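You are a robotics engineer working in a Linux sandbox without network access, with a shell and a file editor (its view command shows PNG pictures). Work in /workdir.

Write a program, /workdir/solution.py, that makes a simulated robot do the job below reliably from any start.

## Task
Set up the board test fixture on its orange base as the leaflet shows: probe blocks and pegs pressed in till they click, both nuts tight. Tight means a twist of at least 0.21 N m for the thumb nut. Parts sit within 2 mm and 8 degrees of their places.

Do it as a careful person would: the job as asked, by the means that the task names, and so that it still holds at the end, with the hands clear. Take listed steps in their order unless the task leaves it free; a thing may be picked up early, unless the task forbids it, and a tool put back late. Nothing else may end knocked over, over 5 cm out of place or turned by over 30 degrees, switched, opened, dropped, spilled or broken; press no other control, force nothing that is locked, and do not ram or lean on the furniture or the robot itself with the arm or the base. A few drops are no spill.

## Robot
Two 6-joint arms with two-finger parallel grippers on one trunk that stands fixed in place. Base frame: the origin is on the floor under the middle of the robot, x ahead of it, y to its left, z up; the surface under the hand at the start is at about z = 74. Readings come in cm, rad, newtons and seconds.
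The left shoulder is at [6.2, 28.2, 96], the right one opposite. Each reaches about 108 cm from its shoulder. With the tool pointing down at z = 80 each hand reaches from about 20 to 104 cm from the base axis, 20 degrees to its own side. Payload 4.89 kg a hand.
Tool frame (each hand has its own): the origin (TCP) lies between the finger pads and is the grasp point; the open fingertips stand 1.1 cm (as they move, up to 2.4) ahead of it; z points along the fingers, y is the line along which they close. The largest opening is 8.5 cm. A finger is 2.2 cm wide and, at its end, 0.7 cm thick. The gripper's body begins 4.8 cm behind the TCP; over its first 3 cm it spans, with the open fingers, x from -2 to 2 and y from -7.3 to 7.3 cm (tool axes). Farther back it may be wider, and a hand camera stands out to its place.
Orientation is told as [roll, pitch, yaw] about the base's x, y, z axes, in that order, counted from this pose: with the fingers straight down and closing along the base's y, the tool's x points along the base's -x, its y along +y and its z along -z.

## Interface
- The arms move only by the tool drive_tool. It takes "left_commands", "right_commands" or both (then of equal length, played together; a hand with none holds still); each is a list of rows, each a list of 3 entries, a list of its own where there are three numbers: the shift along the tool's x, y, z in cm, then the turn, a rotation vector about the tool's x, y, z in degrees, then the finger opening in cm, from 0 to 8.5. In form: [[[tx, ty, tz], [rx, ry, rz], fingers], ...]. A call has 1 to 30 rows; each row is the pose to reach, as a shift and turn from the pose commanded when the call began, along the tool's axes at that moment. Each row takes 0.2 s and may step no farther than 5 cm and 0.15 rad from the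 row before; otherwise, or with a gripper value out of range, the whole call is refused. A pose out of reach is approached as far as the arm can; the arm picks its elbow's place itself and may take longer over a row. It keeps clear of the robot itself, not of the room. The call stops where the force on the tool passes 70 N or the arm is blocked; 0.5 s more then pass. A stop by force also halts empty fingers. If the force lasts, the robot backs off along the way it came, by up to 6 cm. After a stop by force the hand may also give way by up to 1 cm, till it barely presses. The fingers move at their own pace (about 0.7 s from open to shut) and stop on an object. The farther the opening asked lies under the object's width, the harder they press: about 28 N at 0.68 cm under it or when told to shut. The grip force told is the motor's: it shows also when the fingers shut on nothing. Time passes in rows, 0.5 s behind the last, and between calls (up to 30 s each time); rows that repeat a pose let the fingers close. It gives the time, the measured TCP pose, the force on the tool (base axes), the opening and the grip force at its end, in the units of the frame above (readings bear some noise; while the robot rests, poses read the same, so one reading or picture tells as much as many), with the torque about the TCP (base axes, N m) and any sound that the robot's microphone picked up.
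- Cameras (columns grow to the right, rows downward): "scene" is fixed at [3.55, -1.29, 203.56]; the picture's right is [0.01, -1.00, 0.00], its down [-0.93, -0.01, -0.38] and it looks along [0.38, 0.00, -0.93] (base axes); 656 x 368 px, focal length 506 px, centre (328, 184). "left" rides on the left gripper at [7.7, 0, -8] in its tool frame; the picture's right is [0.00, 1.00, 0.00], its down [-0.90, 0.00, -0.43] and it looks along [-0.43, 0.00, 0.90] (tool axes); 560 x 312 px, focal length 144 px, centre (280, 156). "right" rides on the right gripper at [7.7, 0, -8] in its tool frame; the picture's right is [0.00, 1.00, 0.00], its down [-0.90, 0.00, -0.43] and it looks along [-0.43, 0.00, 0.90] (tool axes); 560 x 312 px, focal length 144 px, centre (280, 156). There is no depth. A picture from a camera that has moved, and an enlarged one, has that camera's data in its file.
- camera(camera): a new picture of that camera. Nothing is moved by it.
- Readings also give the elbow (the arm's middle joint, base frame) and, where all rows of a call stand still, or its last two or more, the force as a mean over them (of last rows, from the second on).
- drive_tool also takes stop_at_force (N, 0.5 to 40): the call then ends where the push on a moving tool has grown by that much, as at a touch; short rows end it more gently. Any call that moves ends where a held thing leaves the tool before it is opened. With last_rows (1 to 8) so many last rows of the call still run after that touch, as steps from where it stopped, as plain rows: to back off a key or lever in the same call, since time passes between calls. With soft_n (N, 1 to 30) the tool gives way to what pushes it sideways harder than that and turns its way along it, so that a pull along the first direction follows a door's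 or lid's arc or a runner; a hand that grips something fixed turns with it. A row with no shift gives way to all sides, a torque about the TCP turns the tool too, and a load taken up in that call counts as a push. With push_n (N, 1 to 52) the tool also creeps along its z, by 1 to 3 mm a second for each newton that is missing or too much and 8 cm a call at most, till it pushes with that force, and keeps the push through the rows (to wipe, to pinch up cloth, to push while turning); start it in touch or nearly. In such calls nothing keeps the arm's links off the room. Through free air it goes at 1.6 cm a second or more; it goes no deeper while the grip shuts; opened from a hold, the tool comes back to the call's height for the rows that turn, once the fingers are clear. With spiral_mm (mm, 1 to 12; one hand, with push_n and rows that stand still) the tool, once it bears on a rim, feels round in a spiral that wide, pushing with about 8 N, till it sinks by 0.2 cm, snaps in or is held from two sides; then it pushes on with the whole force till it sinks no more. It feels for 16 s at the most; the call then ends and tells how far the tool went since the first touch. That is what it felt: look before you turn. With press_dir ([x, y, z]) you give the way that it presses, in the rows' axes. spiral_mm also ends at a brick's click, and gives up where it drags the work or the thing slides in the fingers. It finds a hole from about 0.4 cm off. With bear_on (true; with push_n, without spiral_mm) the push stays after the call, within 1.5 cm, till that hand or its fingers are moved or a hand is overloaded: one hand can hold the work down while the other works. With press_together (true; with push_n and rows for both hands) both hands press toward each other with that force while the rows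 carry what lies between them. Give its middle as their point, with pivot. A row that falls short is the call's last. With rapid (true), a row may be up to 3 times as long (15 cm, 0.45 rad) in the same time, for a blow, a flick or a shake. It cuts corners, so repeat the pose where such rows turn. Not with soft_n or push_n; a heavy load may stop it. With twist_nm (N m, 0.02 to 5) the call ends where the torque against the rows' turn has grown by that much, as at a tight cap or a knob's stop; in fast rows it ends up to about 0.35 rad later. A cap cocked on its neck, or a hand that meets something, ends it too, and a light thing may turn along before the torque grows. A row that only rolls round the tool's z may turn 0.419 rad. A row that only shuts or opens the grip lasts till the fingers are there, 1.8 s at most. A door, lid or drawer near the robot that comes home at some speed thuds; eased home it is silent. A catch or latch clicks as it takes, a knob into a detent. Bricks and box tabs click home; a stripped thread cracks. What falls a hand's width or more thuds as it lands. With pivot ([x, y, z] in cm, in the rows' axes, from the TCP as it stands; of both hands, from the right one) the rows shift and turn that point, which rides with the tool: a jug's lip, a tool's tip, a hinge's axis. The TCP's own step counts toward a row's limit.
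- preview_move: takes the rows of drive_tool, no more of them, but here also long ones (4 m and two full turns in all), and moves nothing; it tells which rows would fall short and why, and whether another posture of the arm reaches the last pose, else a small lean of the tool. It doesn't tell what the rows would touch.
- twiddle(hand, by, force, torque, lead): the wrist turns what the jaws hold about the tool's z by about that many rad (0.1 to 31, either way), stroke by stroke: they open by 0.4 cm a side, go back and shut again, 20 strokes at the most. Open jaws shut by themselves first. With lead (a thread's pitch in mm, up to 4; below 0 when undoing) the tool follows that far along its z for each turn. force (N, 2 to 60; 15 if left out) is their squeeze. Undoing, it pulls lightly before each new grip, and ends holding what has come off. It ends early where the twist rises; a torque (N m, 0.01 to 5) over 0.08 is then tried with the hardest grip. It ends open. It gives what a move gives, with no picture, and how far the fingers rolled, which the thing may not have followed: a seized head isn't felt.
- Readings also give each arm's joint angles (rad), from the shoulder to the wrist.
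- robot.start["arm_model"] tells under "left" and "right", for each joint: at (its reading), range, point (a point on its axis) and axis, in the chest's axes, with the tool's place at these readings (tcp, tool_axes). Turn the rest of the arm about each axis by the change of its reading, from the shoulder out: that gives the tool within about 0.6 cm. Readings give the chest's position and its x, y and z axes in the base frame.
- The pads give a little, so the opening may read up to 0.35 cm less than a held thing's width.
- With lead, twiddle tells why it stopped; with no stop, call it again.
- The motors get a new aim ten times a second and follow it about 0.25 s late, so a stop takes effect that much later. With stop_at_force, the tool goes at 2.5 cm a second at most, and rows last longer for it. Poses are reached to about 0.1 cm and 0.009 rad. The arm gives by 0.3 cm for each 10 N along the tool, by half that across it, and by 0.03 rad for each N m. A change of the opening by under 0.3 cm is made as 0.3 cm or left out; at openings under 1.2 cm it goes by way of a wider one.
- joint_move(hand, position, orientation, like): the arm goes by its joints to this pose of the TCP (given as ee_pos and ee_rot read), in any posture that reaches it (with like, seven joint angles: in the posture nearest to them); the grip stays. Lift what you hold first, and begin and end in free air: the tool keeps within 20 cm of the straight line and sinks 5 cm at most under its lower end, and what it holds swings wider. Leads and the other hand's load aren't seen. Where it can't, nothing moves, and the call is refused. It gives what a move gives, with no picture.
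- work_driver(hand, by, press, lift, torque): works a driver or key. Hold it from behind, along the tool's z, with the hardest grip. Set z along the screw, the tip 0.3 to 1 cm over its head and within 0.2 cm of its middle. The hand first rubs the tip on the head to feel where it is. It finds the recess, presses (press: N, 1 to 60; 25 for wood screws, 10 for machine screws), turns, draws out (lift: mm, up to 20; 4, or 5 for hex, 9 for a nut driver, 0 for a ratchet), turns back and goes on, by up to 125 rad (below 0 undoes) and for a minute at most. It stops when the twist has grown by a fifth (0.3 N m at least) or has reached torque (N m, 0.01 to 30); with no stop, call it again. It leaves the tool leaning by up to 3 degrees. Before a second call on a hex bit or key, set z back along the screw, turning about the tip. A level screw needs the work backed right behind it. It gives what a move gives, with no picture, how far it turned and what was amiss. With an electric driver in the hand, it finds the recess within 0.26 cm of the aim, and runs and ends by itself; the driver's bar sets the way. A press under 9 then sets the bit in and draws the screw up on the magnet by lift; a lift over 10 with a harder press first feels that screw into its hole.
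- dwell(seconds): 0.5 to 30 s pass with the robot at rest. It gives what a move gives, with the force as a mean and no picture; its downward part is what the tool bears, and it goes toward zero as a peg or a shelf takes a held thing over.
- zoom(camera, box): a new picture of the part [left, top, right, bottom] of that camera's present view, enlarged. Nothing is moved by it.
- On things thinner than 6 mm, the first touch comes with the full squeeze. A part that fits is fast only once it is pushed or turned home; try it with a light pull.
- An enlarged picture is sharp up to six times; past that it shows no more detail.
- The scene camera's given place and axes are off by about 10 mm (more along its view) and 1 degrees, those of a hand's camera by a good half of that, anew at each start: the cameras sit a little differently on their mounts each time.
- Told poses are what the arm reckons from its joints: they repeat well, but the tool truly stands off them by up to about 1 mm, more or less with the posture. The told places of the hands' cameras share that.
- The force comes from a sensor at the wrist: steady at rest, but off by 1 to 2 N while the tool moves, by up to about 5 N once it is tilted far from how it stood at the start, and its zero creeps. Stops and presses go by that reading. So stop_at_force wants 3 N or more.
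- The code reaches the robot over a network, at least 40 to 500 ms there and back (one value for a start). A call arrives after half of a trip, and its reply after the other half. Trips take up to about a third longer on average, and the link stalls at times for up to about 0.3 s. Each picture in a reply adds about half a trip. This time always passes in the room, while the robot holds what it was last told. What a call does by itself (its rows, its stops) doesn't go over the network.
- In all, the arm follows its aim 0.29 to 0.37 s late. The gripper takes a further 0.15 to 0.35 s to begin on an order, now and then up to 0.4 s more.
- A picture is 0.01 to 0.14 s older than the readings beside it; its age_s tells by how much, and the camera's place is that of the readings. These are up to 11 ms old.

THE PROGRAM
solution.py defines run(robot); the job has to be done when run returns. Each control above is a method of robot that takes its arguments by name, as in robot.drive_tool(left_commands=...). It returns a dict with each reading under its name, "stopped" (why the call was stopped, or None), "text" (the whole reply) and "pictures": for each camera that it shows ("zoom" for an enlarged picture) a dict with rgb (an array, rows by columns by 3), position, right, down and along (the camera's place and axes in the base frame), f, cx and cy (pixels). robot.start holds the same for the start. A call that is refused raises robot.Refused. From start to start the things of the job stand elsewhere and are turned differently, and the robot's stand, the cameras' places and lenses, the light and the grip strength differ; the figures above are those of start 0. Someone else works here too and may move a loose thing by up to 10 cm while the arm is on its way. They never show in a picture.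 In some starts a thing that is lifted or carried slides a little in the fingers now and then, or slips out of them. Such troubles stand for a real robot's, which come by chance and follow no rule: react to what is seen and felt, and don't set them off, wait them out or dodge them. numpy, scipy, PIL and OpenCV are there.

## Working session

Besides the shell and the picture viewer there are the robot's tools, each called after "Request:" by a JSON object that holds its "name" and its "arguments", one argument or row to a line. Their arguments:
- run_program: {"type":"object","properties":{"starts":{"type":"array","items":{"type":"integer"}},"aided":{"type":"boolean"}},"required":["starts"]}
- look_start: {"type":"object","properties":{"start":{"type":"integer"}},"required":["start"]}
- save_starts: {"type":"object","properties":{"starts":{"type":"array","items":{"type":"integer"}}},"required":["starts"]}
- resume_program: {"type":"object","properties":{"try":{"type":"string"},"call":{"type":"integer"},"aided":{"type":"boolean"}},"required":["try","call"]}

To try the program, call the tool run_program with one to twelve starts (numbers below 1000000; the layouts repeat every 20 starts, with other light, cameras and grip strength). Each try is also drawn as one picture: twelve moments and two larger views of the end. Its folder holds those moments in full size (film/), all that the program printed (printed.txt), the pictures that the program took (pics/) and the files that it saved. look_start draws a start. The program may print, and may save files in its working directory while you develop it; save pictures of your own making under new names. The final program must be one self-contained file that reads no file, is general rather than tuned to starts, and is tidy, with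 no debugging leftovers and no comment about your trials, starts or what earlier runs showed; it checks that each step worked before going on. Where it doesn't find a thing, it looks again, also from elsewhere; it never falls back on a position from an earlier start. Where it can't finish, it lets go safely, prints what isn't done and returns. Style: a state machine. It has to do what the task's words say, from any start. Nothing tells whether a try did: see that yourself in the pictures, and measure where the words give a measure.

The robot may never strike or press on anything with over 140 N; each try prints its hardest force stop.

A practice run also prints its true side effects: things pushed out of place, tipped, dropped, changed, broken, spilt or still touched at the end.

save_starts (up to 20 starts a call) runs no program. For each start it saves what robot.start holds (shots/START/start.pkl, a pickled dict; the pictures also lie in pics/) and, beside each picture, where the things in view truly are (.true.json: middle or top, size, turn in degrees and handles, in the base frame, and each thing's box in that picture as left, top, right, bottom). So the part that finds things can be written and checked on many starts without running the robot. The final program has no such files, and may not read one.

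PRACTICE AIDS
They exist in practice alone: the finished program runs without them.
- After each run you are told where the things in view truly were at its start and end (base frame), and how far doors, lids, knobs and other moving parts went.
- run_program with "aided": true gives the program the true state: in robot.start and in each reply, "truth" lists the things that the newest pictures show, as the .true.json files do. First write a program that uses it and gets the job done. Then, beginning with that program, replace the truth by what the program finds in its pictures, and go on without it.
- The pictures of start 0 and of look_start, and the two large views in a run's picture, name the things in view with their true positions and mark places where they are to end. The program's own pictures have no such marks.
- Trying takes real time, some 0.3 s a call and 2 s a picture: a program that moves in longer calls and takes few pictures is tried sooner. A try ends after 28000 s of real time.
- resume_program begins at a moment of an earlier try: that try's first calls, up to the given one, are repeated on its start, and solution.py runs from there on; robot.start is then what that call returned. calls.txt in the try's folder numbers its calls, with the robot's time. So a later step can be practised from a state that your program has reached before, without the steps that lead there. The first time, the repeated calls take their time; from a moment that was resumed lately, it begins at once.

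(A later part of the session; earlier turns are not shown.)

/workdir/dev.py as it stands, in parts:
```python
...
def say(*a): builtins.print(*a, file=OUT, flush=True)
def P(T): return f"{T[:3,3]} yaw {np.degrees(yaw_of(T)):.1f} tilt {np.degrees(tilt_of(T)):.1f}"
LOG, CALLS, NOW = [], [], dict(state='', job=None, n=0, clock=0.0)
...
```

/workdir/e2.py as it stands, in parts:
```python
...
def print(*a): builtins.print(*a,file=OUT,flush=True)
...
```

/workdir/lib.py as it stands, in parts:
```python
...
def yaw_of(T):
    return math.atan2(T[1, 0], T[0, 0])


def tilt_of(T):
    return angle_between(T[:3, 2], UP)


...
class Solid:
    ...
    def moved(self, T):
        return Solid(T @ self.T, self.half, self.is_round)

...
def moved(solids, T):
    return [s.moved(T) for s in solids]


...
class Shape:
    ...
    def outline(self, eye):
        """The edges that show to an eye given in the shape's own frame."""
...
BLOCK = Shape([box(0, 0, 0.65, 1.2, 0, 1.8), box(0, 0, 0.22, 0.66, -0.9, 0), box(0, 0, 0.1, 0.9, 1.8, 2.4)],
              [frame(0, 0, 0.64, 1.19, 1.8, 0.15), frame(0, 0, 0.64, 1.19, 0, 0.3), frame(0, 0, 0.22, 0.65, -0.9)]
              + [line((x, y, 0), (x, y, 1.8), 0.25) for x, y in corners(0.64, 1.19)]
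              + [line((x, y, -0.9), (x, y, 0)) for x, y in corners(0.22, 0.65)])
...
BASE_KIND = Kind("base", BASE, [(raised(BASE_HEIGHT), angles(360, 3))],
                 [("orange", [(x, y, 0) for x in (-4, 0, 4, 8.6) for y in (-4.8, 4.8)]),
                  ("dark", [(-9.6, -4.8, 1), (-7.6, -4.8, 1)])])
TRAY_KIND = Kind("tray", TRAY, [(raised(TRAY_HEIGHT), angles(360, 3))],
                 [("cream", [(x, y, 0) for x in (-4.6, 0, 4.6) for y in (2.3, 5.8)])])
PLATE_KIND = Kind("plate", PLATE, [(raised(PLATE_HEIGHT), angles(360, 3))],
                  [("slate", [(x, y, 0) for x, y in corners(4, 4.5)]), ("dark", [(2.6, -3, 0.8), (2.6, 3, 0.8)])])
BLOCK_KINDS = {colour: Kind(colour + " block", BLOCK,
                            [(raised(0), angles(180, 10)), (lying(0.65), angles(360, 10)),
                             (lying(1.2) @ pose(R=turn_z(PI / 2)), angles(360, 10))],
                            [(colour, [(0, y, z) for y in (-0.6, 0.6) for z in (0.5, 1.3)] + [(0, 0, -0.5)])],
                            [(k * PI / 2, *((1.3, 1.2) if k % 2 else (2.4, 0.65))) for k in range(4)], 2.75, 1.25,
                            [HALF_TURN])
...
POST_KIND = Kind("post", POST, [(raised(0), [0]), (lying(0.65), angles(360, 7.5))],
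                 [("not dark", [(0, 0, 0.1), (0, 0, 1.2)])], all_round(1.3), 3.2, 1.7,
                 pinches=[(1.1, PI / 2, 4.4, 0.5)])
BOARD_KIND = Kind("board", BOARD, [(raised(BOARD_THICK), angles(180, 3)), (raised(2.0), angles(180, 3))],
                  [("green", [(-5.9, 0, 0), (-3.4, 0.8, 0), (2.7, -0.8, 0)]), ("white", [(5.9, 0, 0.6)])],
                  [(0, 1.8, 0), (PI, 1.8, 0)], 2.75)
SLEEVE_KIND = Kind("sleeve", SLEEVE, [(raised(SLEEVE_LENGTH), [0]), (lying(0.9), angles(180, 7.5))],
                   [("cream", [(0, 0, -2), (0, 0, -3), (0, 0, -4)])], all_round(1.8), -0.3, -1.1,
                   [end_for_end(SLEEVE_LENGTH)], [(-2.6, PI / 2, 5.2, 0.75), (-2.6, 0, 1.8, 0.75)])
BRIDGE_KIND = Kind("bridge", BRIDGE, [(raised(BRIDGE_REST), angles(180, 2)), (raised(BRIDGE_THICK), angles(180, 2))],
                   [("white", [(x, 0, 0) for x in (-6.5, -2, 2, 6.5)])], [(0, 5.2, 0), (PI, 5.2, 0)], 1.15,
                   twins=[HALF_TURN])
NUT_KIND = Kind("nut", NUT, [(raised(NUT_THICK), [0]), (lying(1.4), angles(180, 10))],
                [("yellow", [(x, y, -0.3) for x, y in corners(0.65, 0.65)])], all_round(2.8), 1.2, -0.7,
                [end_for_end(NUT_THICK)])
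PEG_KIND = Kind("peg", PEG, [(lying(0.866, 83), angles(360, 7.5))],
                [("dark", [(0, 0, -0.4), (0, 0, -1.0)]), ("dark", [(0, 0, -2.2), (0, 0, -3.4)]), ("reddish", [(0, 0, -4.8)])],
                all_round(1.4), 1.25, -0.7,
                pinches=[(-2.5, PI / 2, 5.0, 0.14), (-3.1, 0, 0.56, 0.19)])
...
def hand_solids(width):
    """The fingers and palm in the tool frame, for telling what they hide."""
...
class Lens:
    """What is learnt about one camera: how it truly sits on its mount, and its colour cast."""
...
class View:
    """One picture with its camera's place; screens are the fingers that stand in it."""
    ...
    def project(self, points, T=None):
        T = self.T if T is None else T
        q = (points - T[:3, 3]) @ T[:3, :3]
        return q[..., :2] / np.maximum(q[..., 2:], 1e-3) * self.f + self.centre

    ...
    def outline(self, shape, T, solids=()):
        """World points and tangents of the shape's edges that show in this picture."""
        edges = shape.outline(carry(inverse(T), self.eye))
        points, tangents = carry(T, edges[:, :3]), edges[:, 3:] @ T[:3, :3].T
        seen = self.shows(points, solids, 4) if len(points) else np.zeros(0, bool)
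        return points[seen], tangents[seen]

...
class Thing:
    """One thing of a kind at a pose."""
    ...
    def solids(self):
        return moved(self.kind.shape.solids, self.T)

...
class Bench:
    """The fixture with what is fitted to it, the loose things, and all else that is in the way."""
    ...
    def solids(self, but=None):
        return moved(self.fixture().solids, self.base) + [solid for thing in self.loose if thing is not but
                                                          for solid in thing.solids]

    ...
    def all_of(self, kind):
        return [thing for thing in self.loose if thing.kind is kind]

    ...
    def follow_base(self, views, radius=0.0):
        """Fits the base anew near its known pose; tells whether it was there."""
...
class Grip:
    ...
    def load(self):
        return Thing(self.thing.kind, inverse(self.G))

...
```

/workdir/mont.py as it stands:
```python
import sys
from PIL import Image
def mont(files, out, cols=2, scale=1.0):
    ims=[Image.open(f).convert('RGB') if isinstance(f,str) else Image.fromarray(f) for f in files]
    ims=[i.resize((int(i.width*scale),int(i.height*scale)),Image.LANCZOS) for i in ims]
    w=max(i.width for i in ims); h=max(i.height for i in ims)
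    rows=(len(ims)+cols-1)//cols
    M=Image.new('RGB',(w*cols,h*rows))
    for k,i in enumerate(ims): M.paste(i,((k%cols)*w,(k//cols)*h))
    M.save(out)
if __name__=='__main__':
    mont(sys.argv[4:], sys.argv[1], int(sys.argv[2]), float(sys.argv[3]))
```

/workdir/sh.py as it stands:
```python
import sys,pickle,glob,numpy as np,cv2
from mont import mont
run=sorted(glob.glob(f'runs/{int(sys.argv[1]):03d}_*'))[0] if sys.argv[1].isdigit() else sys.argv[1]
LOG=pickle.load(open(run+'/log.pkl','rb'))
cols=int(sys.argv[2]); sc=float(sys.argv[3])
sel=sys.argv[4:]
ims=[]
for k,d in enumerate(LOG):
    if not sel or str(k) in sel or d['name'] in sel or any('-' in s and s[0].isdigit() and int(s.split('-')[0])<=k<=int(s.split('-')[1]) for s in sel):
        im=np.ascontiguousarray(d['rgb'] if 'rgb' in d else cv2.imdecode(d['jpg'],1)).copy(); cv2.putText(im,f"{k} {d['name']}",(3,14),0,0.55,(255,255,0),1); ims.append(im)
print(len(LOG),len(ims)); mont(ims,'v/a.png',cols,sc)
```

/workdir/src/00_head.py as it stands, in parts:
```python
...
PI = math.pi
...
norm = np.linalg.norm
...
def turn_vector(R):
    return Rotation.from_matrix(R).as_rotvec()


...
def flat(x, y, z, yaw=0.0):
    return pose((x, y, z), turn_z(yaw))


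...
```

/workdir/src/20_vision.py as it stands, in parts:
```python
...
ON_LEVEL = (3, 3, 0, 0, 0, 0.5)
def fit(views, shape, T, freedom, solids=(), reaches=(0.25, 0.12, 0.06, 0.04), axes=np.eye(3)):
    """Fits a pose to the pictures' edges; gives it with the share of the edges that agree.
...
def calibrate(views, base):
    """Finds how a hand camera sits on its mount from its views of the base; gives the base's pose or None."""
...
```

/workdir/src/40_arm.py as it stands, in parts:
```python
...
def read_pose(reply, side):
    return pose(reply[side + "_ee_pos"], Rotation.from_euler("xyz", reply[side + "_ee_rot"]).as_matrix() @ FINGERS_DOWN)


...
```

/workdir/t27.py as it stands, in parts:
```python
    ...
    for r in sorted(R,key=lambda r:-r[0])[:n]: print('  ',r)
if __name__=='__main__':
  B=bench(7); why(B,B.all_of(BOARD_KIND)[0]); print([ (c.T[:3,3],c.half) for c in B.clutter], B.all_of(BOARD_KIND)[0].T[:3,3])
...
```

```bash
cd /workdir && for r in 016 017 018; do echo == $r; cut -c1-220 runs/${r}_start0/log.txt | head -42; done | head -110
```

```text
== 016
twiddle 0.3: t=654.1 p=[ 63.6  -11.19  85.86] F=[-0.6  0.2  1. ] M=[-0.05 -0.04  0.02] w=4.12 g=0.0 fingers rolled: 0.0|strokes: 2|stopped: the twist at the wrist rose to the torque asked for
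[0.0, 0.0, -0.127]
[63.74  -1.965 83.4  ] yaw -90.54 tilt 0.00 0.7321428571428571
twiddle 0.36: t=674.2 p=[ 63.58 -11.12  85.82] F=[-0.1 -0.   0.5] M=[0.04 0.   0.  ] w=4.16 g=0.0 fingers rolled: 0.995|strokes: 2
[0.002, 0.0, -1.005]
[63.746 -1.959 83.4  ] yaw -90.55 tilt 0.00 0.7857142857142857
twiddle 0.44: t=686.2 p=[ 63.6  -11.15  85.94] F=[-0.6  0.2 -0.8] M=[-0.02 -0.06  0.01] w=4.16 g=0.1 fingers rolled: 0.995|strokes: 1
[0.0, 0.002, -0.997]
[63.719 -1.979 83.4  ] yaw -90.54 tilt 0.00 0.6964285714285714
twiddle 0.55: t=699.2 p=[ 63.61 -11.16  85.84] F=[-0.2 -0.1  0.6] M=[ 0.02 -0.05  0.02] w=4.16 g=0.1 fingers rolled: 0.995|strokes: 1
[-0.002, 0.002, -0.996]
[63.737 -1.938 83.4  ] yaw -90.49 tilt 0.00 0.6964285714285714
twiddle 0.7: t=712.6 p=[ 63.61 -11.18  85.84] F=[-0.4 -0.   0.2] M=[ 0.03 -0.05  0.01] w=4.16 g=0.0 fingers rolled: 0.995|strokes: 1
[-0.001, 0.005, -1.0]
[63.728 -1.939 83.4  ] yaw -90.52 tilt 0.00 0.7916666666666666
twiddle 0.9: t=723.4 p=[ 63.62 -11.15  85.95] F=[ 0.  -0.  -0.4] M=[-0.01 -0.04  0.  ] w=4.16 g=0.1 fingers rolled: 0.995|strokes: 1
[-0.004, -0.002, -0.995]
[63.712 -1.948 83.4  ] yaw -90.50 tilt 0.00 0.7142857142857143
== 017
bridge [63.711 -1.911 83.4  ] yaw -90.47 tilt 0.00 0.44642857142857145
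peg [48.085 14.127 74.865] 113.55705789113465 0.8478260869565217
posture True (-1.1596481045116853, array([0.72 , 0.314]))
at: t=653.9 p=[48.25 13.72 77.  ] F=[-3.2 -4.5 10.2] M=[ 0.24 -0.52 -0.28] w=2.52 g=0.1 
grip: t=655.4 p=[48.21 13.83 76.74] F=[-1.7 -4.3  5.8] M=[ 0.25 -0.3  -0.2 ] w=1.40 g=27.6 
held [-1.09  0.    1.56] [-0.62   0.003 -0.785] -> [-1.107  0.     1.669] [-0.631  0.003 -0.776] 0.34177215189873417
posture True (-0.5215596017962483, array([-0.33 , -0.581]))
pre: t=663.6 p=[60.56  3.01 89.26] F=[ 1.9 -0.8 -0.4] M=[ 0.    0.19 -0.04] w=1.40 g=27.6 
  h3.6: t=669.7 p=[60.57  3.01 88.97] F=[ 2.  -0.5 -0.2] M=[-0.02  0.23 -0.07] w=1.40 g=28.0 
  h3.4: t=671.1 p=[60.54  2.98 88.89] F=[ 1.7 -1.1  2. ] M=[-0.07  0.18 -0.08] w=1.40 g=27.7 
  h3.2: t=672.5 p=[60.54  2.96 88.84] F=[ 1.5 -1.8  4.8] M=[-0.11  0.16 -0.09] w=1.40 g=27.6 
 spiral: t=677.1 p=[60.52  2.94 86.96] F=[ 2.2 -1.5  2.8] M=[-0.01  0.23 -0.06] w=1.40 g=28.2 the left tool went since the first touch: [-0.01, -0.01, -1.86]|stopped in row 2 (left hand): it sank and bears again, or is h
open: t=678.6 p=[60.52  2.94 86.96] F=[ 2.1 -0.8  0.1] M=[ 0.02  0.2  -0.04] w=2.56 g=0.0 
  press1.5: t=685.3 p=[62.11  2.08 88.79] F=[-0.2 -0.6  0.9] M=[ 0.05 -0.01  0.  ] w=0.00 g=22.5 
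  press1.2: t=686.7 p=[62.17  2.12 88.67] F=[-0.1 -0.9  5.2] M=[ 0.03 -0.04  0.  ] w=0.00 g=18.6 
  press0.9: t=688.1 p=[62.2   2.07 88.53] F=[-0.7 -0.7  8.6] M=[0.04 0.02 0.  ] w=0.00 g=17.5 
  press0.7: t=689.5 p=[62.19  2.05 88.17] F=[-0.8 -0.6  6.4] M=[ 0.01 -0.06  0.02] w=0.00 g=18.1 
  press0.5: t=691.1 p=[62.2   2.07 87.97] F=[-0.7 -0.7  5.3] M=[0.01 0.02 0.01] w=0.00 g=17.9 
  press0.3: t=692.5 p=[62.18  2.05 87.72] F=[-0.7 -0.9  5.5] M=[0.01 0.02 0.02] w=0.00 g=18.1 
  press0.1: t=694.0 p=[62.19  2.09 87.57] F=[-0.8 -1.4  5.7] M=[0.01 0.   0.02] w=0.00 g=17.9 
  press-0.1: t=695.4 p=[62.21  2.06 87.41] F=[-1.1 -1.1  5.5] M=[ 0.04 -0.01  0.  ] w=0.00 g=18.0 
  press-0.3: t=696.8 p=[62.19  2.07 87.2 ] F=[-1.  -0.7  6. ] M=[0.01 0.   0.02] w=0.00 g=18.1 heard: snap
peg [74.728 14.311 74.865] -33.94143641046429 0.8444444444444444
posture True (-0.5923898182188874, array([-0.341, -0.507]))
at: t=706.6 p=[74.89 14.12 76.75] F=[ 1.8 -0.4  0.3] M=[-0.01  0.27 -0.07] w=2.60 g=0.0 
grip: t=708.4 p=[74.89 14.13 76.73] F=[ 1.7 -0.7  0.6] M=[ 0.04  0.28 -0.05] w=1.36 g=28.1 
held [1.27  0.    1.386] [ 0.74  -0.    -0.673] -> [1.079 0.    1.332] [ 0.744 -0.    -0.668] 0.8571428571428571
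posture True (-3.6620827706568555, array([-0.414, -0.723]))
== 018
park: t=2.2 p=[ 37.97 -49.95 103.99] F=[-0.2  0.6  1.2] M=[-0.08 -0.01  0.  ] w=8.52 g=0.0 
(40, 0, 76) 0 (0, -0.8) [ 0.717  0.    -0.697] (np.float64(0.62), array([22.636,  0.   , 92.864,  5.2  ])) {'stopped': None, 'text': 'every row is in reach', 'every row is in reach': '', 'pictures': {}}
(38, 0, 76) 0 (0, -0.8) [ 0.717  0.    -0.697] (np.float64(0.6), array([20.636,  0.   , 92.864,  5.2  ])) {'stopped': None, 'text': 'every row is in reach', 'every row is in reach': '', 'pictures': {}}
(38, -10, 76) 0 (0, -0.8) [ 0.717  0.    -0.697] (np.float64(0.86), array([ 20.636, -10.   ,  92.864,   5.2  ])) {'stopped': None, 'text': 'every row is in reach', 'every row is in reach': '', 'pictures': {}}
(36, 10, 76) 1.5 (0, 0) [ 0.  0. -1.] (np.float64(0.52), array([ 36.   ,  10.   , 100.205,   5.2  ])) {'stopped': None, 'text': 'every row is in reach', 'every row is in reach': '', 'pictures': {}}
(45, -25, 76) 0 (0.8, 0) [ 0.     0.717 -0.697] None {'stopped': None, 'text': 'left hand would fall short: row 9, 10, 11, 12, 13 (row 9: joint 3 at its end (1 is at the shoulder); short by 4.2 cm and 0.087 rad; no clear
(45, -30, 76) 0 (-0.8, 0) [ 0.    -0.717 -0.697] (np.float64(0.84), array([ 45.   , -12.636,  92.864,   5.2  ])) {'stopped': None, 'text': 'every row is in reach', 'every row is in reach': '', 'pictures': {}}
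(95, -30, 76) 0 (0, 0) [ 0.  0. -1.] None {'stopped': None, 'text': 'left hand would fall short: row 8, 9, 10, 11, 12, 13, 14, 15, 16, 17 (row 8: joint 3 at its end (1 is at the shoulder); short by 3.5 cm and 0.0 rad; no
(60, 0, 76) 3.1 (0, 0) [ 0.  0. -1.] (np.float64(0.33), array([ 60.   ,   0.   , 100.205,   5.2  ])) {'stopped': None, 'text': 'left hand would fall short: row 23, 24, 25, 26, 27 (row 23: joint 6 at its end (1 is at the 
(80, 0, 76) 0 (0, 0.8) [-0.717  0.    -0.697] None {'stopped': None, 'text': 'left hand would fall short: row 5, 6, 7, 8, 9, 10, 11 (row 5: joint 3 at its end (1 is at the shoulder); short by 0.7 cm and 0.017 rad; no cle
```

```bash
cd /workdir && cat > ana.py <<'EOF'
import sys,pickle,glob,numpy as np,cv2
from lib import *
from mont import mont
np.set_printoptions(precision=2,suppress=True,linewidth=190)
KINDS = {k.name: k for k in [BASE_KIND, TRAY_KIND, PLATE_KIND, POST_KIND, BOARD_KIND, SLEEVE_KIND, BRIDGE_KIND, NUT_KIND, PEG_KIND, *BLOCK_KINDS.values()]}
def folder(r): return sorted(glob.glob(f'runs/{int(r):03d}_*'))[0]
def pics(r): return pickle.load(open(folder(r)+'/log.pkl','rb'))
def calls(r): return pickle.load(open(folder(r)+'/calls.pkl','rb'))
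def P(T): return f"{T[:3,3]} yaw {np.degrees(yaw_of(T)):.1f} tilt {np.degrees(tilt_of(T)):.1f}"
def view(d,lens=None,load=True):
    if lens is None:
        l=Lens(); l.offset=d['offset']; l.gains=d['gains']
    else: l=lens[d['side']]
    T=d['told']; v=View(dict(rgb=cv2.imdecode(d['jpg'],1),position=T[:3,3],right=T[:3,0],down=T[:3,1],along=T[:3,2],f=d['f'],cx=d['centre'][0],cy=d['centre'][1]),l)
    v.tool=d['tool']; s=hand_solids(d['width'])
    if d['load'] and load: s=s+Thing(KINDS[d['load'][0]],d['load'][1]).solids
    v.screens=moved(s,d['tool']); v.name=d['name']; v.side=d['side']; return v
def bench(d):
    b=Bench(d['base']); b.fitted=[Thing(KINDS[n],T) for n,T in d['fitted']]; b.loose=[Thing(KINDS[n],T) for n,T in d['loose']]; return b
def draw(v,items=(),sc=1,txt=None,solids=()):
    im=cv2.resize(np.ascontiguousarray(v.rgb),None,fx=sc,fy=sc,interpolation=cv2.INTER_CUBIC)
    for sh,T in items:
        Pp,_=v.outline(sh,T,solids)
        for u in v.project(Pp): cv2.circle(im,(int(u[0]*sc),int(u[1]*sc)),1,(255,0,255),-1)
    cv2.putText(im,txt or getattr(v,'name',''),(3,12),0,0.45,(255,255,0),1)
    return im
EOF
cat > t30.py <<'EOF'
from ana import *
C=calls(19)
c=C[60]; print(c.keys()); print(c.get('truth'))
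c=C[58]; print(c.keys()); print(c.get('truth') if 'truth' in c else None)
EOF
python t30.py | cut -c1-1800
```

```text
dict_keys(['stopped', 'text', 'clock', 'left_ee_pos', 'left_ee_rot', 'left_wrist_force', 'left_ft_torque', 'left_width', 'left_grasp_force', 'left_joint angles', 'left_elbow', 'right_ee_pos', 'right_ee_rot', 'right_wrist_force', 'right_ft_torque', 'right_width', 'right_grasp_force', 'right_joint angles', 'right_elbow', "left joints allow a turn about the tool's z of", 'chest position', 'chest axes', 'truth', 'n', 'name', 'state', 'side', 'load'])
[{'name': 'fixture base', 'centre': [63.7, -2.0, 79.6], 'size': [22.0, 12.0, 11.2], 'yaw': -90.0, 'tilt': 0, 'foot_top_z': [74.0, 85.2]}, {'name': 'support post', 'centre': [53.8, 20.5, 79.0], 'size': [1.3, 1.3, 4.4], 'yaw': -90.0, 'tilt': 0, 'foot_top_z': [76.8, 81.2]}, {'name': 'support post', 'centre': [58.4, 20.5, 79.0], 'size': [1.3, 1.3, 4.4], 'yaw': -90.0, 'tilt': 0, 'foot_top_z': [76.8, 81.2]}, {'name': 'support post', 'centre': [63.0, 20.5, 79.0], 'size': [1.3, 1.3, 4.4], 'yaw': -90.0, 'tilt': 0, 'foot_top_z': [76.8, 81.2]}, {'name': 'support post', 'centre': [67.6, 20.5, 79.0], 'size': [1.3, 1.3, 4.4], 'yaw': -90.0, 'tilt': 0, 'foot_top_z': [76.8, 81.2]}, {'name': 'main board', 'centre': [69.5, -24.6, 76.4], 'size': [13.6, 5.6, 1.5], 'yaw': 158.0, 'tilt': 14, 'foot_top_z': [74.0, 78.8]}, {'name': 'pressure bridge', 'centre': [44.9, -2.3, 76.3], 'size': [21.2, 5.2, 1.0], 'yaw': -87.0, 'tilt': 0, 'foot_top_z': [75.8, 76.8]}, {'name': 'spacer sleeve', 'centre': [77.4, -6.2, 76.6], 'size': [1.8, 1.8, 5.2], 'yaw': -59.0, 'tilt': 0, 'foot_top_z': [74.0, 79.2]}, {'name': 'spacer sleeve', 'centre': [43.4, -24.1, 76.6], 'size': [1.8, 1.8, 5.2], 'yaw': 101.0, 'tilt': 0, 'foot_top_z': [74.0, 79.2]}, {'name': 'blue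 probe block', 'centre': [53.8, 16.0, 78.7], 'size': [1.3, 2.4, 3.3], 'yaw': -90.0, 'tilt': 0, 'foot_top_z': [77.0, 80.3]}, {'name': 'red probe block', 'centre': [64.6, 1.3, 79.3], 'size': [1.3, 2.4, 3.3], 'yaw': -90.0, 'tilt': 1, 'foot_top_z': [77.7, 81.0]}, {'name': 'green probe block', 'centre': [63.0, 16.0, 78.7], 'size': [1.3, 2.4, 3.3], 'yaw': -90.0, 'tilt': 0, 'foot_top_z': [77.0, 80.3]}, {'name': 'yellow probe block', 'centre': [67.6, 16.0, 78.7], 'size': [1.3, 2.4, 3.3], 'yaw': -90.0, 'tilt': 0, 'foot_top_z': [77.0, 80.3]}, {'name': 'pressure peg', 'cen
dict_keys(['stopped', 'text', '2.00 times; it has an f, cx and cy of its own', 'truth', 'n', 'name', 'state', 'side', 'load'])
[{'name': 'fixture base', 'centre': [63.7, -2.0, 79.6], 'size': [22.0, 12.0, 11.2], 'yaw': -90.0, 'tilt': 0, 'foot_top_z': [74.0, 85.2]}, {'name': 'support post', 'centre': [53.8, 20.5, 79.0], 'size': [1.3, 1.3, 4.4], 'yaw': -90.0, 'tilt': 0, 'foot_top_z': [76.8, 81.2]}, {'name': 'support post', 'centre': [58.4, 20.5, 79.0], 'size': [1.3, 1.3, 4.4], 'yaw': -90.0, 'tilt': 0, 'foot_top_z': [76.8, 81.2]}, {'name': 'support post', 'centre': [63.0, 20.5, 79.0], 'size': [1.3, 1.3, 4.4], 'yaw': -90.0, 'tilt': 0, 'foot_top_z': [76.8, 81.2]}, {'name': 'support post', 'centre': [67.6, 20.5, 79.0], 'size': [1.3, 1.3, 4.4], 'yaw': -90.0, 'tilt': 0, 'foot_top_z': [76.8, 81.2]}, {'name': 'main board', 'centre': [69.5, -24.6, 76.4], 'size': [13.6, 5.6, 1.5], 'yaw': 158.0, 'tilt': 14, 'foot_top_z': [74.0, 78.8]}, {'name': 'pressure bridge', 'centre': [44.9, -2.3, 76.3], 'size': [21.2, 5.2, 1.0], 'yaw': -87.0, 'tilt': 0, 'foot_top_z': [75.8, 76.8]}, {'name': 'spacer sleeve', 'centre': [77.4, -6.2, 76.6], 'size': [1.8, 1.8, 5.2], 'yaw': -59.0, 'tilt': 0, 'foot_top_z': [74.0, 79.2]}, {'name': 'spacer sleeve',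 'centre': [43.4, -24.1, 76.6], 'size': [1.8, 1.8, 5.2], 'yaw': 101.0, 'tilt': 0, 'foot_top_z': [74.0, 79.2]}, {'name': 'blue probe block', 'centre': [53.8, 16.0, 78.7], 'size': [1.3, 2.4, 3.3], 'yaw': -90.0, 'tilt': 0, 'foot_top_z': [77.0, 80.3]}, {'name': 'red probe block', 'centre': [58.8, -0.1, 90.4], 'size': [1.3, 2.4, 3.3], 'yaw': -90.0, 'tilt': 1, 'foot_top_z': [88.7, 92.1]}, {'name': 'green probe block', 'centre': [63.0, 16.0, 78.7], 'size': [1.3, 2.4, 3.3], 'yaw': -90.0, 'tilt': 0, 'foot_top_z': [77.0, 80.3]}, {'name': 'yellow probe block', 'centre': [67.6, 16.0, 78.7], 'size': [1.3, 2.4, 3.3], 'yaw': -90.0, 'tilt': 0, 'foot_top_z': [77.0, 80.3]}, {'name': 'pressure peg', 'ce
```

```bash
cd /workdir && cat > held.py <<'EOF'
from ana import *
NAMES={'post':'support post','board':'main board','bridge':'pressure bridge','sleeve':'spacer sleeve','peg':'pressure peg','nut':'thumb nut'}
def tname(n): return NAMES.get(n,n.replace(' block',' probe block'))
def rows(r):
    C=calls(r); out=[]
    for c in C:
        if c['load'] and c['side']+'_ee_pos' in c and c['state'] in ('pick','carry','seat'):
            T=read_pose(c,c['side']); th=Thing(KINDS[c['load'][0]],T@c['load'][1])
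            tt=[t for t in c.get('truth',[]) if t['name']==tname(c['load'][0])]
            if not tt: continue
            t=min(tt,key=lambda t:norm(t['centre']-th.middle))
            e=t['centre']-th.middle
            if norm(e)>3: continue
            out.append((c['n'],c['state'],c['load'][0],e@T[:3,:3],t['tilt'],np.degrees(tilt_of(th.T)),t['yaw'],np.degrees(yaw_of(th.T))))
    return out
if __name__=='__main__':
    last=None
    for n,st,name,e,tilt,mt,yaw,my in rows(sys.argv[1]):
        if last is None or last[0]!=name or st=='pick' or norm(e-last[1])>0.13 or abs(tilt-last[2])>1:
            print(n,st,name,e,'tilt',tilt,f'{mt:.0f}','yaw',yaw,f'{my:.1f}'); last=(name,e,tilt)
EOF
python held.py 19
```

```text
57 pick red block [-0.08  0.08  0.1 ] tilt 1 0 yaw -90.0 88.9
60 carry red block [ 0.01 -0.02  0.14] tilt 1 0 yaw -90.0 89.0
78 pick yellow block [-0.07  0.04  0.15] tilt 0 0 yaw -90.0 90.5
84 seat yellow block [-0.07  0.05  0.16] tilt 2 0 yaw -91.0 89.3
85 seat yellow block [-0.07  0.05  0.15] tilt 0 1 yaw -90.0 90.4
89 seat yellow block [-0.02  0.02  0.15] tilt 2 1 yaw -90.0 90.3
190 pick blue block [ 0.07 -0.02 -0.03] tilt 0 0 yaw -90.0 89.2
212 pick green block [ 0.07 -0.    0.  ] tilt 0 0 yaw -90.0 89.6
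217 seat green block [0.04 0.05 0.14] tilt 0 0 yaw -91.0 89.4
248 pick post [-0.08  0.07  0.02] tilt 1 0 yaw -90.0 77.9
267 pick post [-0.08  0.04  0.21] tilt 0 0 yaw -90.0 93.3
287 pick post [ 0.11 -0.    0.13] tilt 0 0 yaw -90.0 76.8
349 pick post [-0.04  0.    0.24] tilt 0 0 yaw -90.0 89.1
369 pick board [-0.02  0.    0.17] tilt 14 14 yaw 157.0 157.7
370 carry board [0.09 0.04 0.06] tilt 1 0 yaw -91.0 -90.9
389 pick sleeve [ 0.03  0.05 -0.09] tilt 1 0 yaw 101.0 18.8
393 seat sleeve [ 0.12 -0.05 -0.13] tilt 1 0 yaw 97.0 14.3
412 pick sleeve [-0.07  0.06  0.15] tilt 1 0 yaw -59.0 8.1
415 carry sleeve [-0.11 -0.04  0.06] tilt 1 0 yaw -52.0 14.6
434 pick bridge [ 0.08 -0.    0.  ] tilt 0 0 yaw -88.0 92.1
440 seat bridge [ 0.12  0.02 -0.02] tilt 6 3 yaw -91.0 89.1
442 seat bridge [ 0.13  0.04 -0.04] tilt 0 3 yaw -90.0 90.1
```

```bash
cd /workdir && cat > t31.py <<'EOF'
from ana import *
L=pics(19)
base0=flat(63.7,-2,77.2,-PI/2)
for mode in ('cal','cal+survey','all'):
    lens={s:Lens() for s in ('left','right')}
    for s in lens:
        lens[s].gains=[d for d in L if d['side']==s][-1]['gains']
        sel=[d for k,d in enumerate(L) if d['side']==s and (3<=k<=14 or (mode!='cal' and 15<=k<=26) or (mode=='all' and d['name']=='carry' and k<100))]
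        vs=[view(d,lens) for d in sel]
        b=calibrate(vs,base0)
        print(mode,s,len(vs),lens[s].offset[:3,3],np.degrees(turn_vector(lens[s].offset[:3,:3])),None if b is None else P(b))
    res=[]
    for k,d in enumerate(L[:112]):
        if d['name']=='carry':
            v=view(d,lens); B=bench(d); B.base=base0.copy(); ok=B.follow_base([v],1.0)
            res.append((*B.base[:2,3],np.degrees(yaw_of(B.base)),d['side']=='left'))
    res=np.array(res)
    for s in (1,0): print('  ',res[res[:,3]==s].mean(0),res[res[:,3]==s].std(0))
    for k,d in enumerate(L[:112]):
        if d['name']=='locate' and L[k-1]['name']=='locate' and 'block' in d['step']:
            kind=KINDS[d['step']]; B=bench(d); th=B.all_of(kind)[0]; T=th.T.copy(); T[2,3]=77.9
            out=[]
            for vs in ([L[k-1]],[d],[L[k-1],d]):
                T1,sh=fit([view(x,lens) for x in vs],BLOCK,T,ON_LEVEL if len(vs)==1 else (1,1,1,0,0,.3),B.solids(th)); out.append(f'{T1[:3,3]} {sh:.2f}')
            print('  ',d['step'],*out)
EOF
OMP_NUM_THREADS=1 python t31.py
```

```text
cal left 6 [ 0.35 -0.19  0.71] [-0.58 -0.44  0.89] [63.74 -1.99 77.2 ] yaw -90.7 tilt 0.0
cal right 6 [-0.04 -0.09  0.72] [ 0.3  -0.55  0.15] [63.74 -1.97 77.2 ] yaw -90.6 tilt 0.0
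   [ 63.76  -2.03 -90.83   1.  ] [0.02 0.04 0.05 0.  ]
   [ 63.76  -1.99 -90.58   0.  ] [0.04 0.11 0.14 0.  ]
   red block [58.49 15.95 77.9 ] 0.94 [58.45 16.02 77.9 ] 1.00 [58.45 15.94 78.02] 0.78
   yellow block [67.65 15.95 77.9 ] 0.83 [67.66 16.07 77.9 ] 0.96 [67.66 15.95 78.1 ] 0.67
   blue block [53.77 16.16 77.9 ] 0.86 [53.85 16.04 77.9 ] 0.99 [53.85 16.15 77.85] 0.69
   green block [62.97 16.15 77.9 ] 0.89 [63.05 16.05 77.9 ] 0.97 [63.04 16.05 77.9 ] 0.65
cal+survey left 12 [ 0.21 -0.11  0.73] [-0.38  0.03  0.23] [63.74 -1.99 77.2 ] yaw -90.0 tilt 0.0
cal+survey right 12 [-0.17 -0.06  0.73] [ 0.36 -0.17 -0.3 ] [63.74 -1.98 77.2 ] yaw -90.1 tilt 0.0
   [ 63.76  -1.97 -89.95   1.  ] [0.01 0.01 0.04 0.  ]
   [ 63.77  -1.98 -90.16   0.  ] [0.02 0.04 0.2  0.  ]
   red block [58.52 16.06 77.9 ] 0.90 [58.45 16.06 77.9 ] 1.00 [58.45 16.05 77.91] 0.88
   yellow block [67.67 16.06 77.9 ] 0.82 [67.66 16.11 77.9 ] 0.96 [67.66 16.06 77.97] 0.85
   blue block [53.79 16.08 77.9 ] 0.87 [53.86 16.08 77.9 ] 0.99 [53.86 16.07 77.92] 0.95
   green block [62.99 16.07 77.9 ] 0.88 [63.05 16.09 77.9 ] 0.97 [63.05 16.06 77.95] 0.81
all left 28 [ 0.26 -0.1   0.73] [-0.37 -0.02  0.22] [63.74 -1.96 77.2 ] yaw -90.0 tilt 0.0
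all right 14 [-0.17 -0.07  0.73] [ 0.35 -0.14 -0.33] [63.73 -1.97 77.2 ] yaw -90.0 tilt 0.0
   [ 63.74  -1.97 -89.97   1.  ] [0.01 0.01 0.04 0.  ]
   [ 63.76  -1.99 -90.13   0.  ] [0.02 0.03 0.21 0.  ]
   red block [58.49 16.07 77.9 ] 0.96 [58.42 16.07 77.9 ] 1.00 [58.42 16.05 77.93] 0.83
   yellow block [67.64 16.07 77.9 ] 0.82 [67.63 16.12 77.9 ] 0.97 [67.63 16.06 77.97] 0.84
   blue block [53.76 16.09 77.9 ] 0.87 [53.83 16.09 77.9 ] 0.99 [53.83 16.08 77.93] 0.94
   green block [62.96 16.07 77.9 ] 0.88 [63.02 16.1  77.9 ] 0.97 [63.02 16.06 77.95] 0.82
```

```bash
cd /workdir && awk '/#(37[0-7]|39[0-8]|43[5-9]|44[0-6]|25[1-7]) /' runs/019_start0/log.txt | cut -c7-230; python sh.py 19 4 0.7 $(python - <<'EOF'
import pickle
L=pickle.load(open('/workdir/runs/019_start0/log.pkl','rb'))
print(*[k for k,d in enumerate(L) if d['name'] in('check','carry') and (k>88 and k<116 or d['n'] in (252,258,251,250))])
EOF
)
```

```text
#251 drive_tool 6  t=542 l p=[61.78  4.   82.31] F=[-0.3  0.2  0.1] Mz=0.01 w=1.27 g=28 
#252 drive_tool 1  t=543 l p=[61.78  4.02 82.14] F=[-0.1  0.  -0.2] Mz=0.02 w=1.27 g=28 
#253 drive_tool 1  t=544 l p=[61.68  4.01 82.14] F=[-0.4  0.1  0.1] Mz=0.00 w=1.27 g=28 
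#254 drive_tool 14 {'stop_at_force': 7} t=548 l p=[61.68  3.91 80.43] F=[-0.4 -2.8  0.9] Mz=0.00 w=1.27 g=28 
#255 drive_tool 1  t=549 l p=[61.68  3.9  80.41] F=[-0.3 -0.3 -0.1] Mz=0.00 w=1.27 g=28 
#256 drive_tool 1  t=550 l p=[61.68  3.9  80.41] F=[0.  0.4 0.1] Mz=-0.01 w=2.16 g=0 
#257 drive_tool 3  t=552 l p=[61.68  3.91 84.06] F=[-0.2  0.3 -0.2] Mz=-0.01 w=2.16 g=0 
#370 drive_tool 20  t=731 r p=[74.75 -0.43 92.4 ] F=[-0.4  0.4 -0.5] Mz=0.01 w=1.79 g=28 
#371 pic 94 right
#372 drive_tool 6  t=733 r p=[63.73 -1.83 84.28] F=[-0.7  0.3  0.4] Mz=0.00 w=1.79 g=27 
#373 drive_tool 1  t=734 r p=[63.73 -1.84 84.05] F=[-0.5  0.   0.6] Mz=0.03 w=1.79 g=28 
#374 drive_tool 13 {'stop_at_force': 7} t=737 r p=[63.74 -1.89 82.61] F=[ 0.3 -0.7  3.5] Mz=0.01 w=1.79 g=28 
#375 drive_tool 1  t=738 r p=[63.74 -1.89 82.61] F=[ 0.2 -0.1  1.3] Mz=0.01 w=1.79 g=28 
#376 drive_tool 1  t=740 r p=[63.74 -1.89 82.61] F=[0.1 0.1 0.7] Mz=0.00 w=2.68 g=0 
#377 drive_tool 3  t=741 r p=[63.69 -1.9  86.2 ] F=[-0.2 -0.2 -0.3] Mz=-0.02 w=2.68 g=0 
#390 drive_tool 11  t=761 r p=[58.76  0.01 92.37] F=[-0.2 -0.2  0.2] Mz=0.00 w=1.76 g=28 
#391 pic 98 right
#392 drive_tool 4  t=763 r p=[63.97  7.11 90.89] F=[-0.2  0.   0.4] Mz=-0.01 w=1.76 g=27 
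#393 drive_tool 1  t=764 r p=[63.96  7.11 90.66] F=[-0.3 -0.2  0.5] Mz=0.01 w=1.76 g=28 
#394 drive_tool 30 {'stop_at_force': 7} t=766 r p=[63.98  7.09 89.99] F=[-0.2  0.   1.1] Mz=0.01 w=1.76 g=27 stopped in row 10 (right hand): force; 
#395 drive_tool 2 {'push_n': 6, 'spiral_mm': 4} t=777 r p=[63.74  7.26 82.02] F=[0.3 0.4 0.3] Mz=0.02 w=1.76 g=28 the right tool went since the first touch: [-0.23, 0.14, -7.98]
#396 drive_tool 1  t=778 r p=[63.74  7.26 82.03] F=[-0.1  0.3  0.5] Mz=0.02 w=1.76 g=28 
#397 drive_tool 1  t=780 r p=[63.74  7.26 82.03] F=[0.1 0.5 0.7] Mz=0.01 w=2.68 g=0 
#398 drive_tool 3  t=781 r p=[63.71  7.23 85.58] F=[-0.1  0.3  0.3] Mz=-0.02 w=2.68 g=0 
#435 drive_tool 6  t=838 r p=[52.81  0.01 92.36] F=[ 0.4  0.5 -2.2] Mz=-0.01 w=5.20 g=28 
#436 pic 107 right
#437 drive_tool 5  t=840 r p=[63.86 -2.16 88.21] F=[-0.3  0.4 -2. ] Mz=0.00 w=5.20 g=27 
#438 drive_tool 1  t=841 r p=[63.84 -2.16 87.99] F=[ 0.   0.  -2.1] Mz=0.00 w=5.20 g=28 
#439 drive_tool 20 {'stop_at_force': 7} t=844 r p=[63.74 -2.16 87.39] F=[-0.6 -0.1 -1.1] Mz=0.00 w=5.20 g=28 stopped in row 9 (right hand): force; 
#440 drive_tool 2 {'push_n': 8, 'spiral_mm': 4} t=850 r p=[63.61 -1.8  86.49] F=[-0.2  1.5 -1.1] Mz=0.02 w=5.20 g=28 the right tool went since the first touch: [-0.14, 0.37, -0.91]|stopped in row 2 (right hand): it sank and 
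#441 drive_tool 10 {'stop_at_force': 7} t=851 r p=[63.61 -1.8  86.49] F=[-0.3  1.  -0.6] Mz=-0.02 w=5.20 g=27 stopped in row 3 (right hand): force; 
#442 drive_tool 2 {'push_n': 8, 'spiral_mm': 4} t=858 r p=[63.75 -1.79 84.57] F=[-0.4  0.3 -2. ] Mz=0.01 w=5.20 g=28 the right tool went since the first touch: [0.05, 0.02, -1.0]|stopped in row 2 (right hand): it sank and be
#443 drive_tool 1 {'stop_at_force': 7} t=859 r p=[63.75 -1.78 84.58] F=[-0.2  0.1 -2.2] Mz=0.01 w=5.20 g=27 
#444 drive_tool 1  t=860 r p=[63.75 -1.78 84.58] F=[-0.5  0.1 -2.1] Mz=0.01 w=5.20 g=28 
#445 drive_tool 1  t=861 r p=[63.75 -1.78 84.58] F=[-0.2  0.1  0.3] Mz=0.01 w=6.16 g=0 
#446 drive_tool 3  t=862 r p=[63.77 -1.62 88.15] F=[-0.6 -0.1  0.1] Mz=-0.01 w=6.16 g=0 
157 16
```

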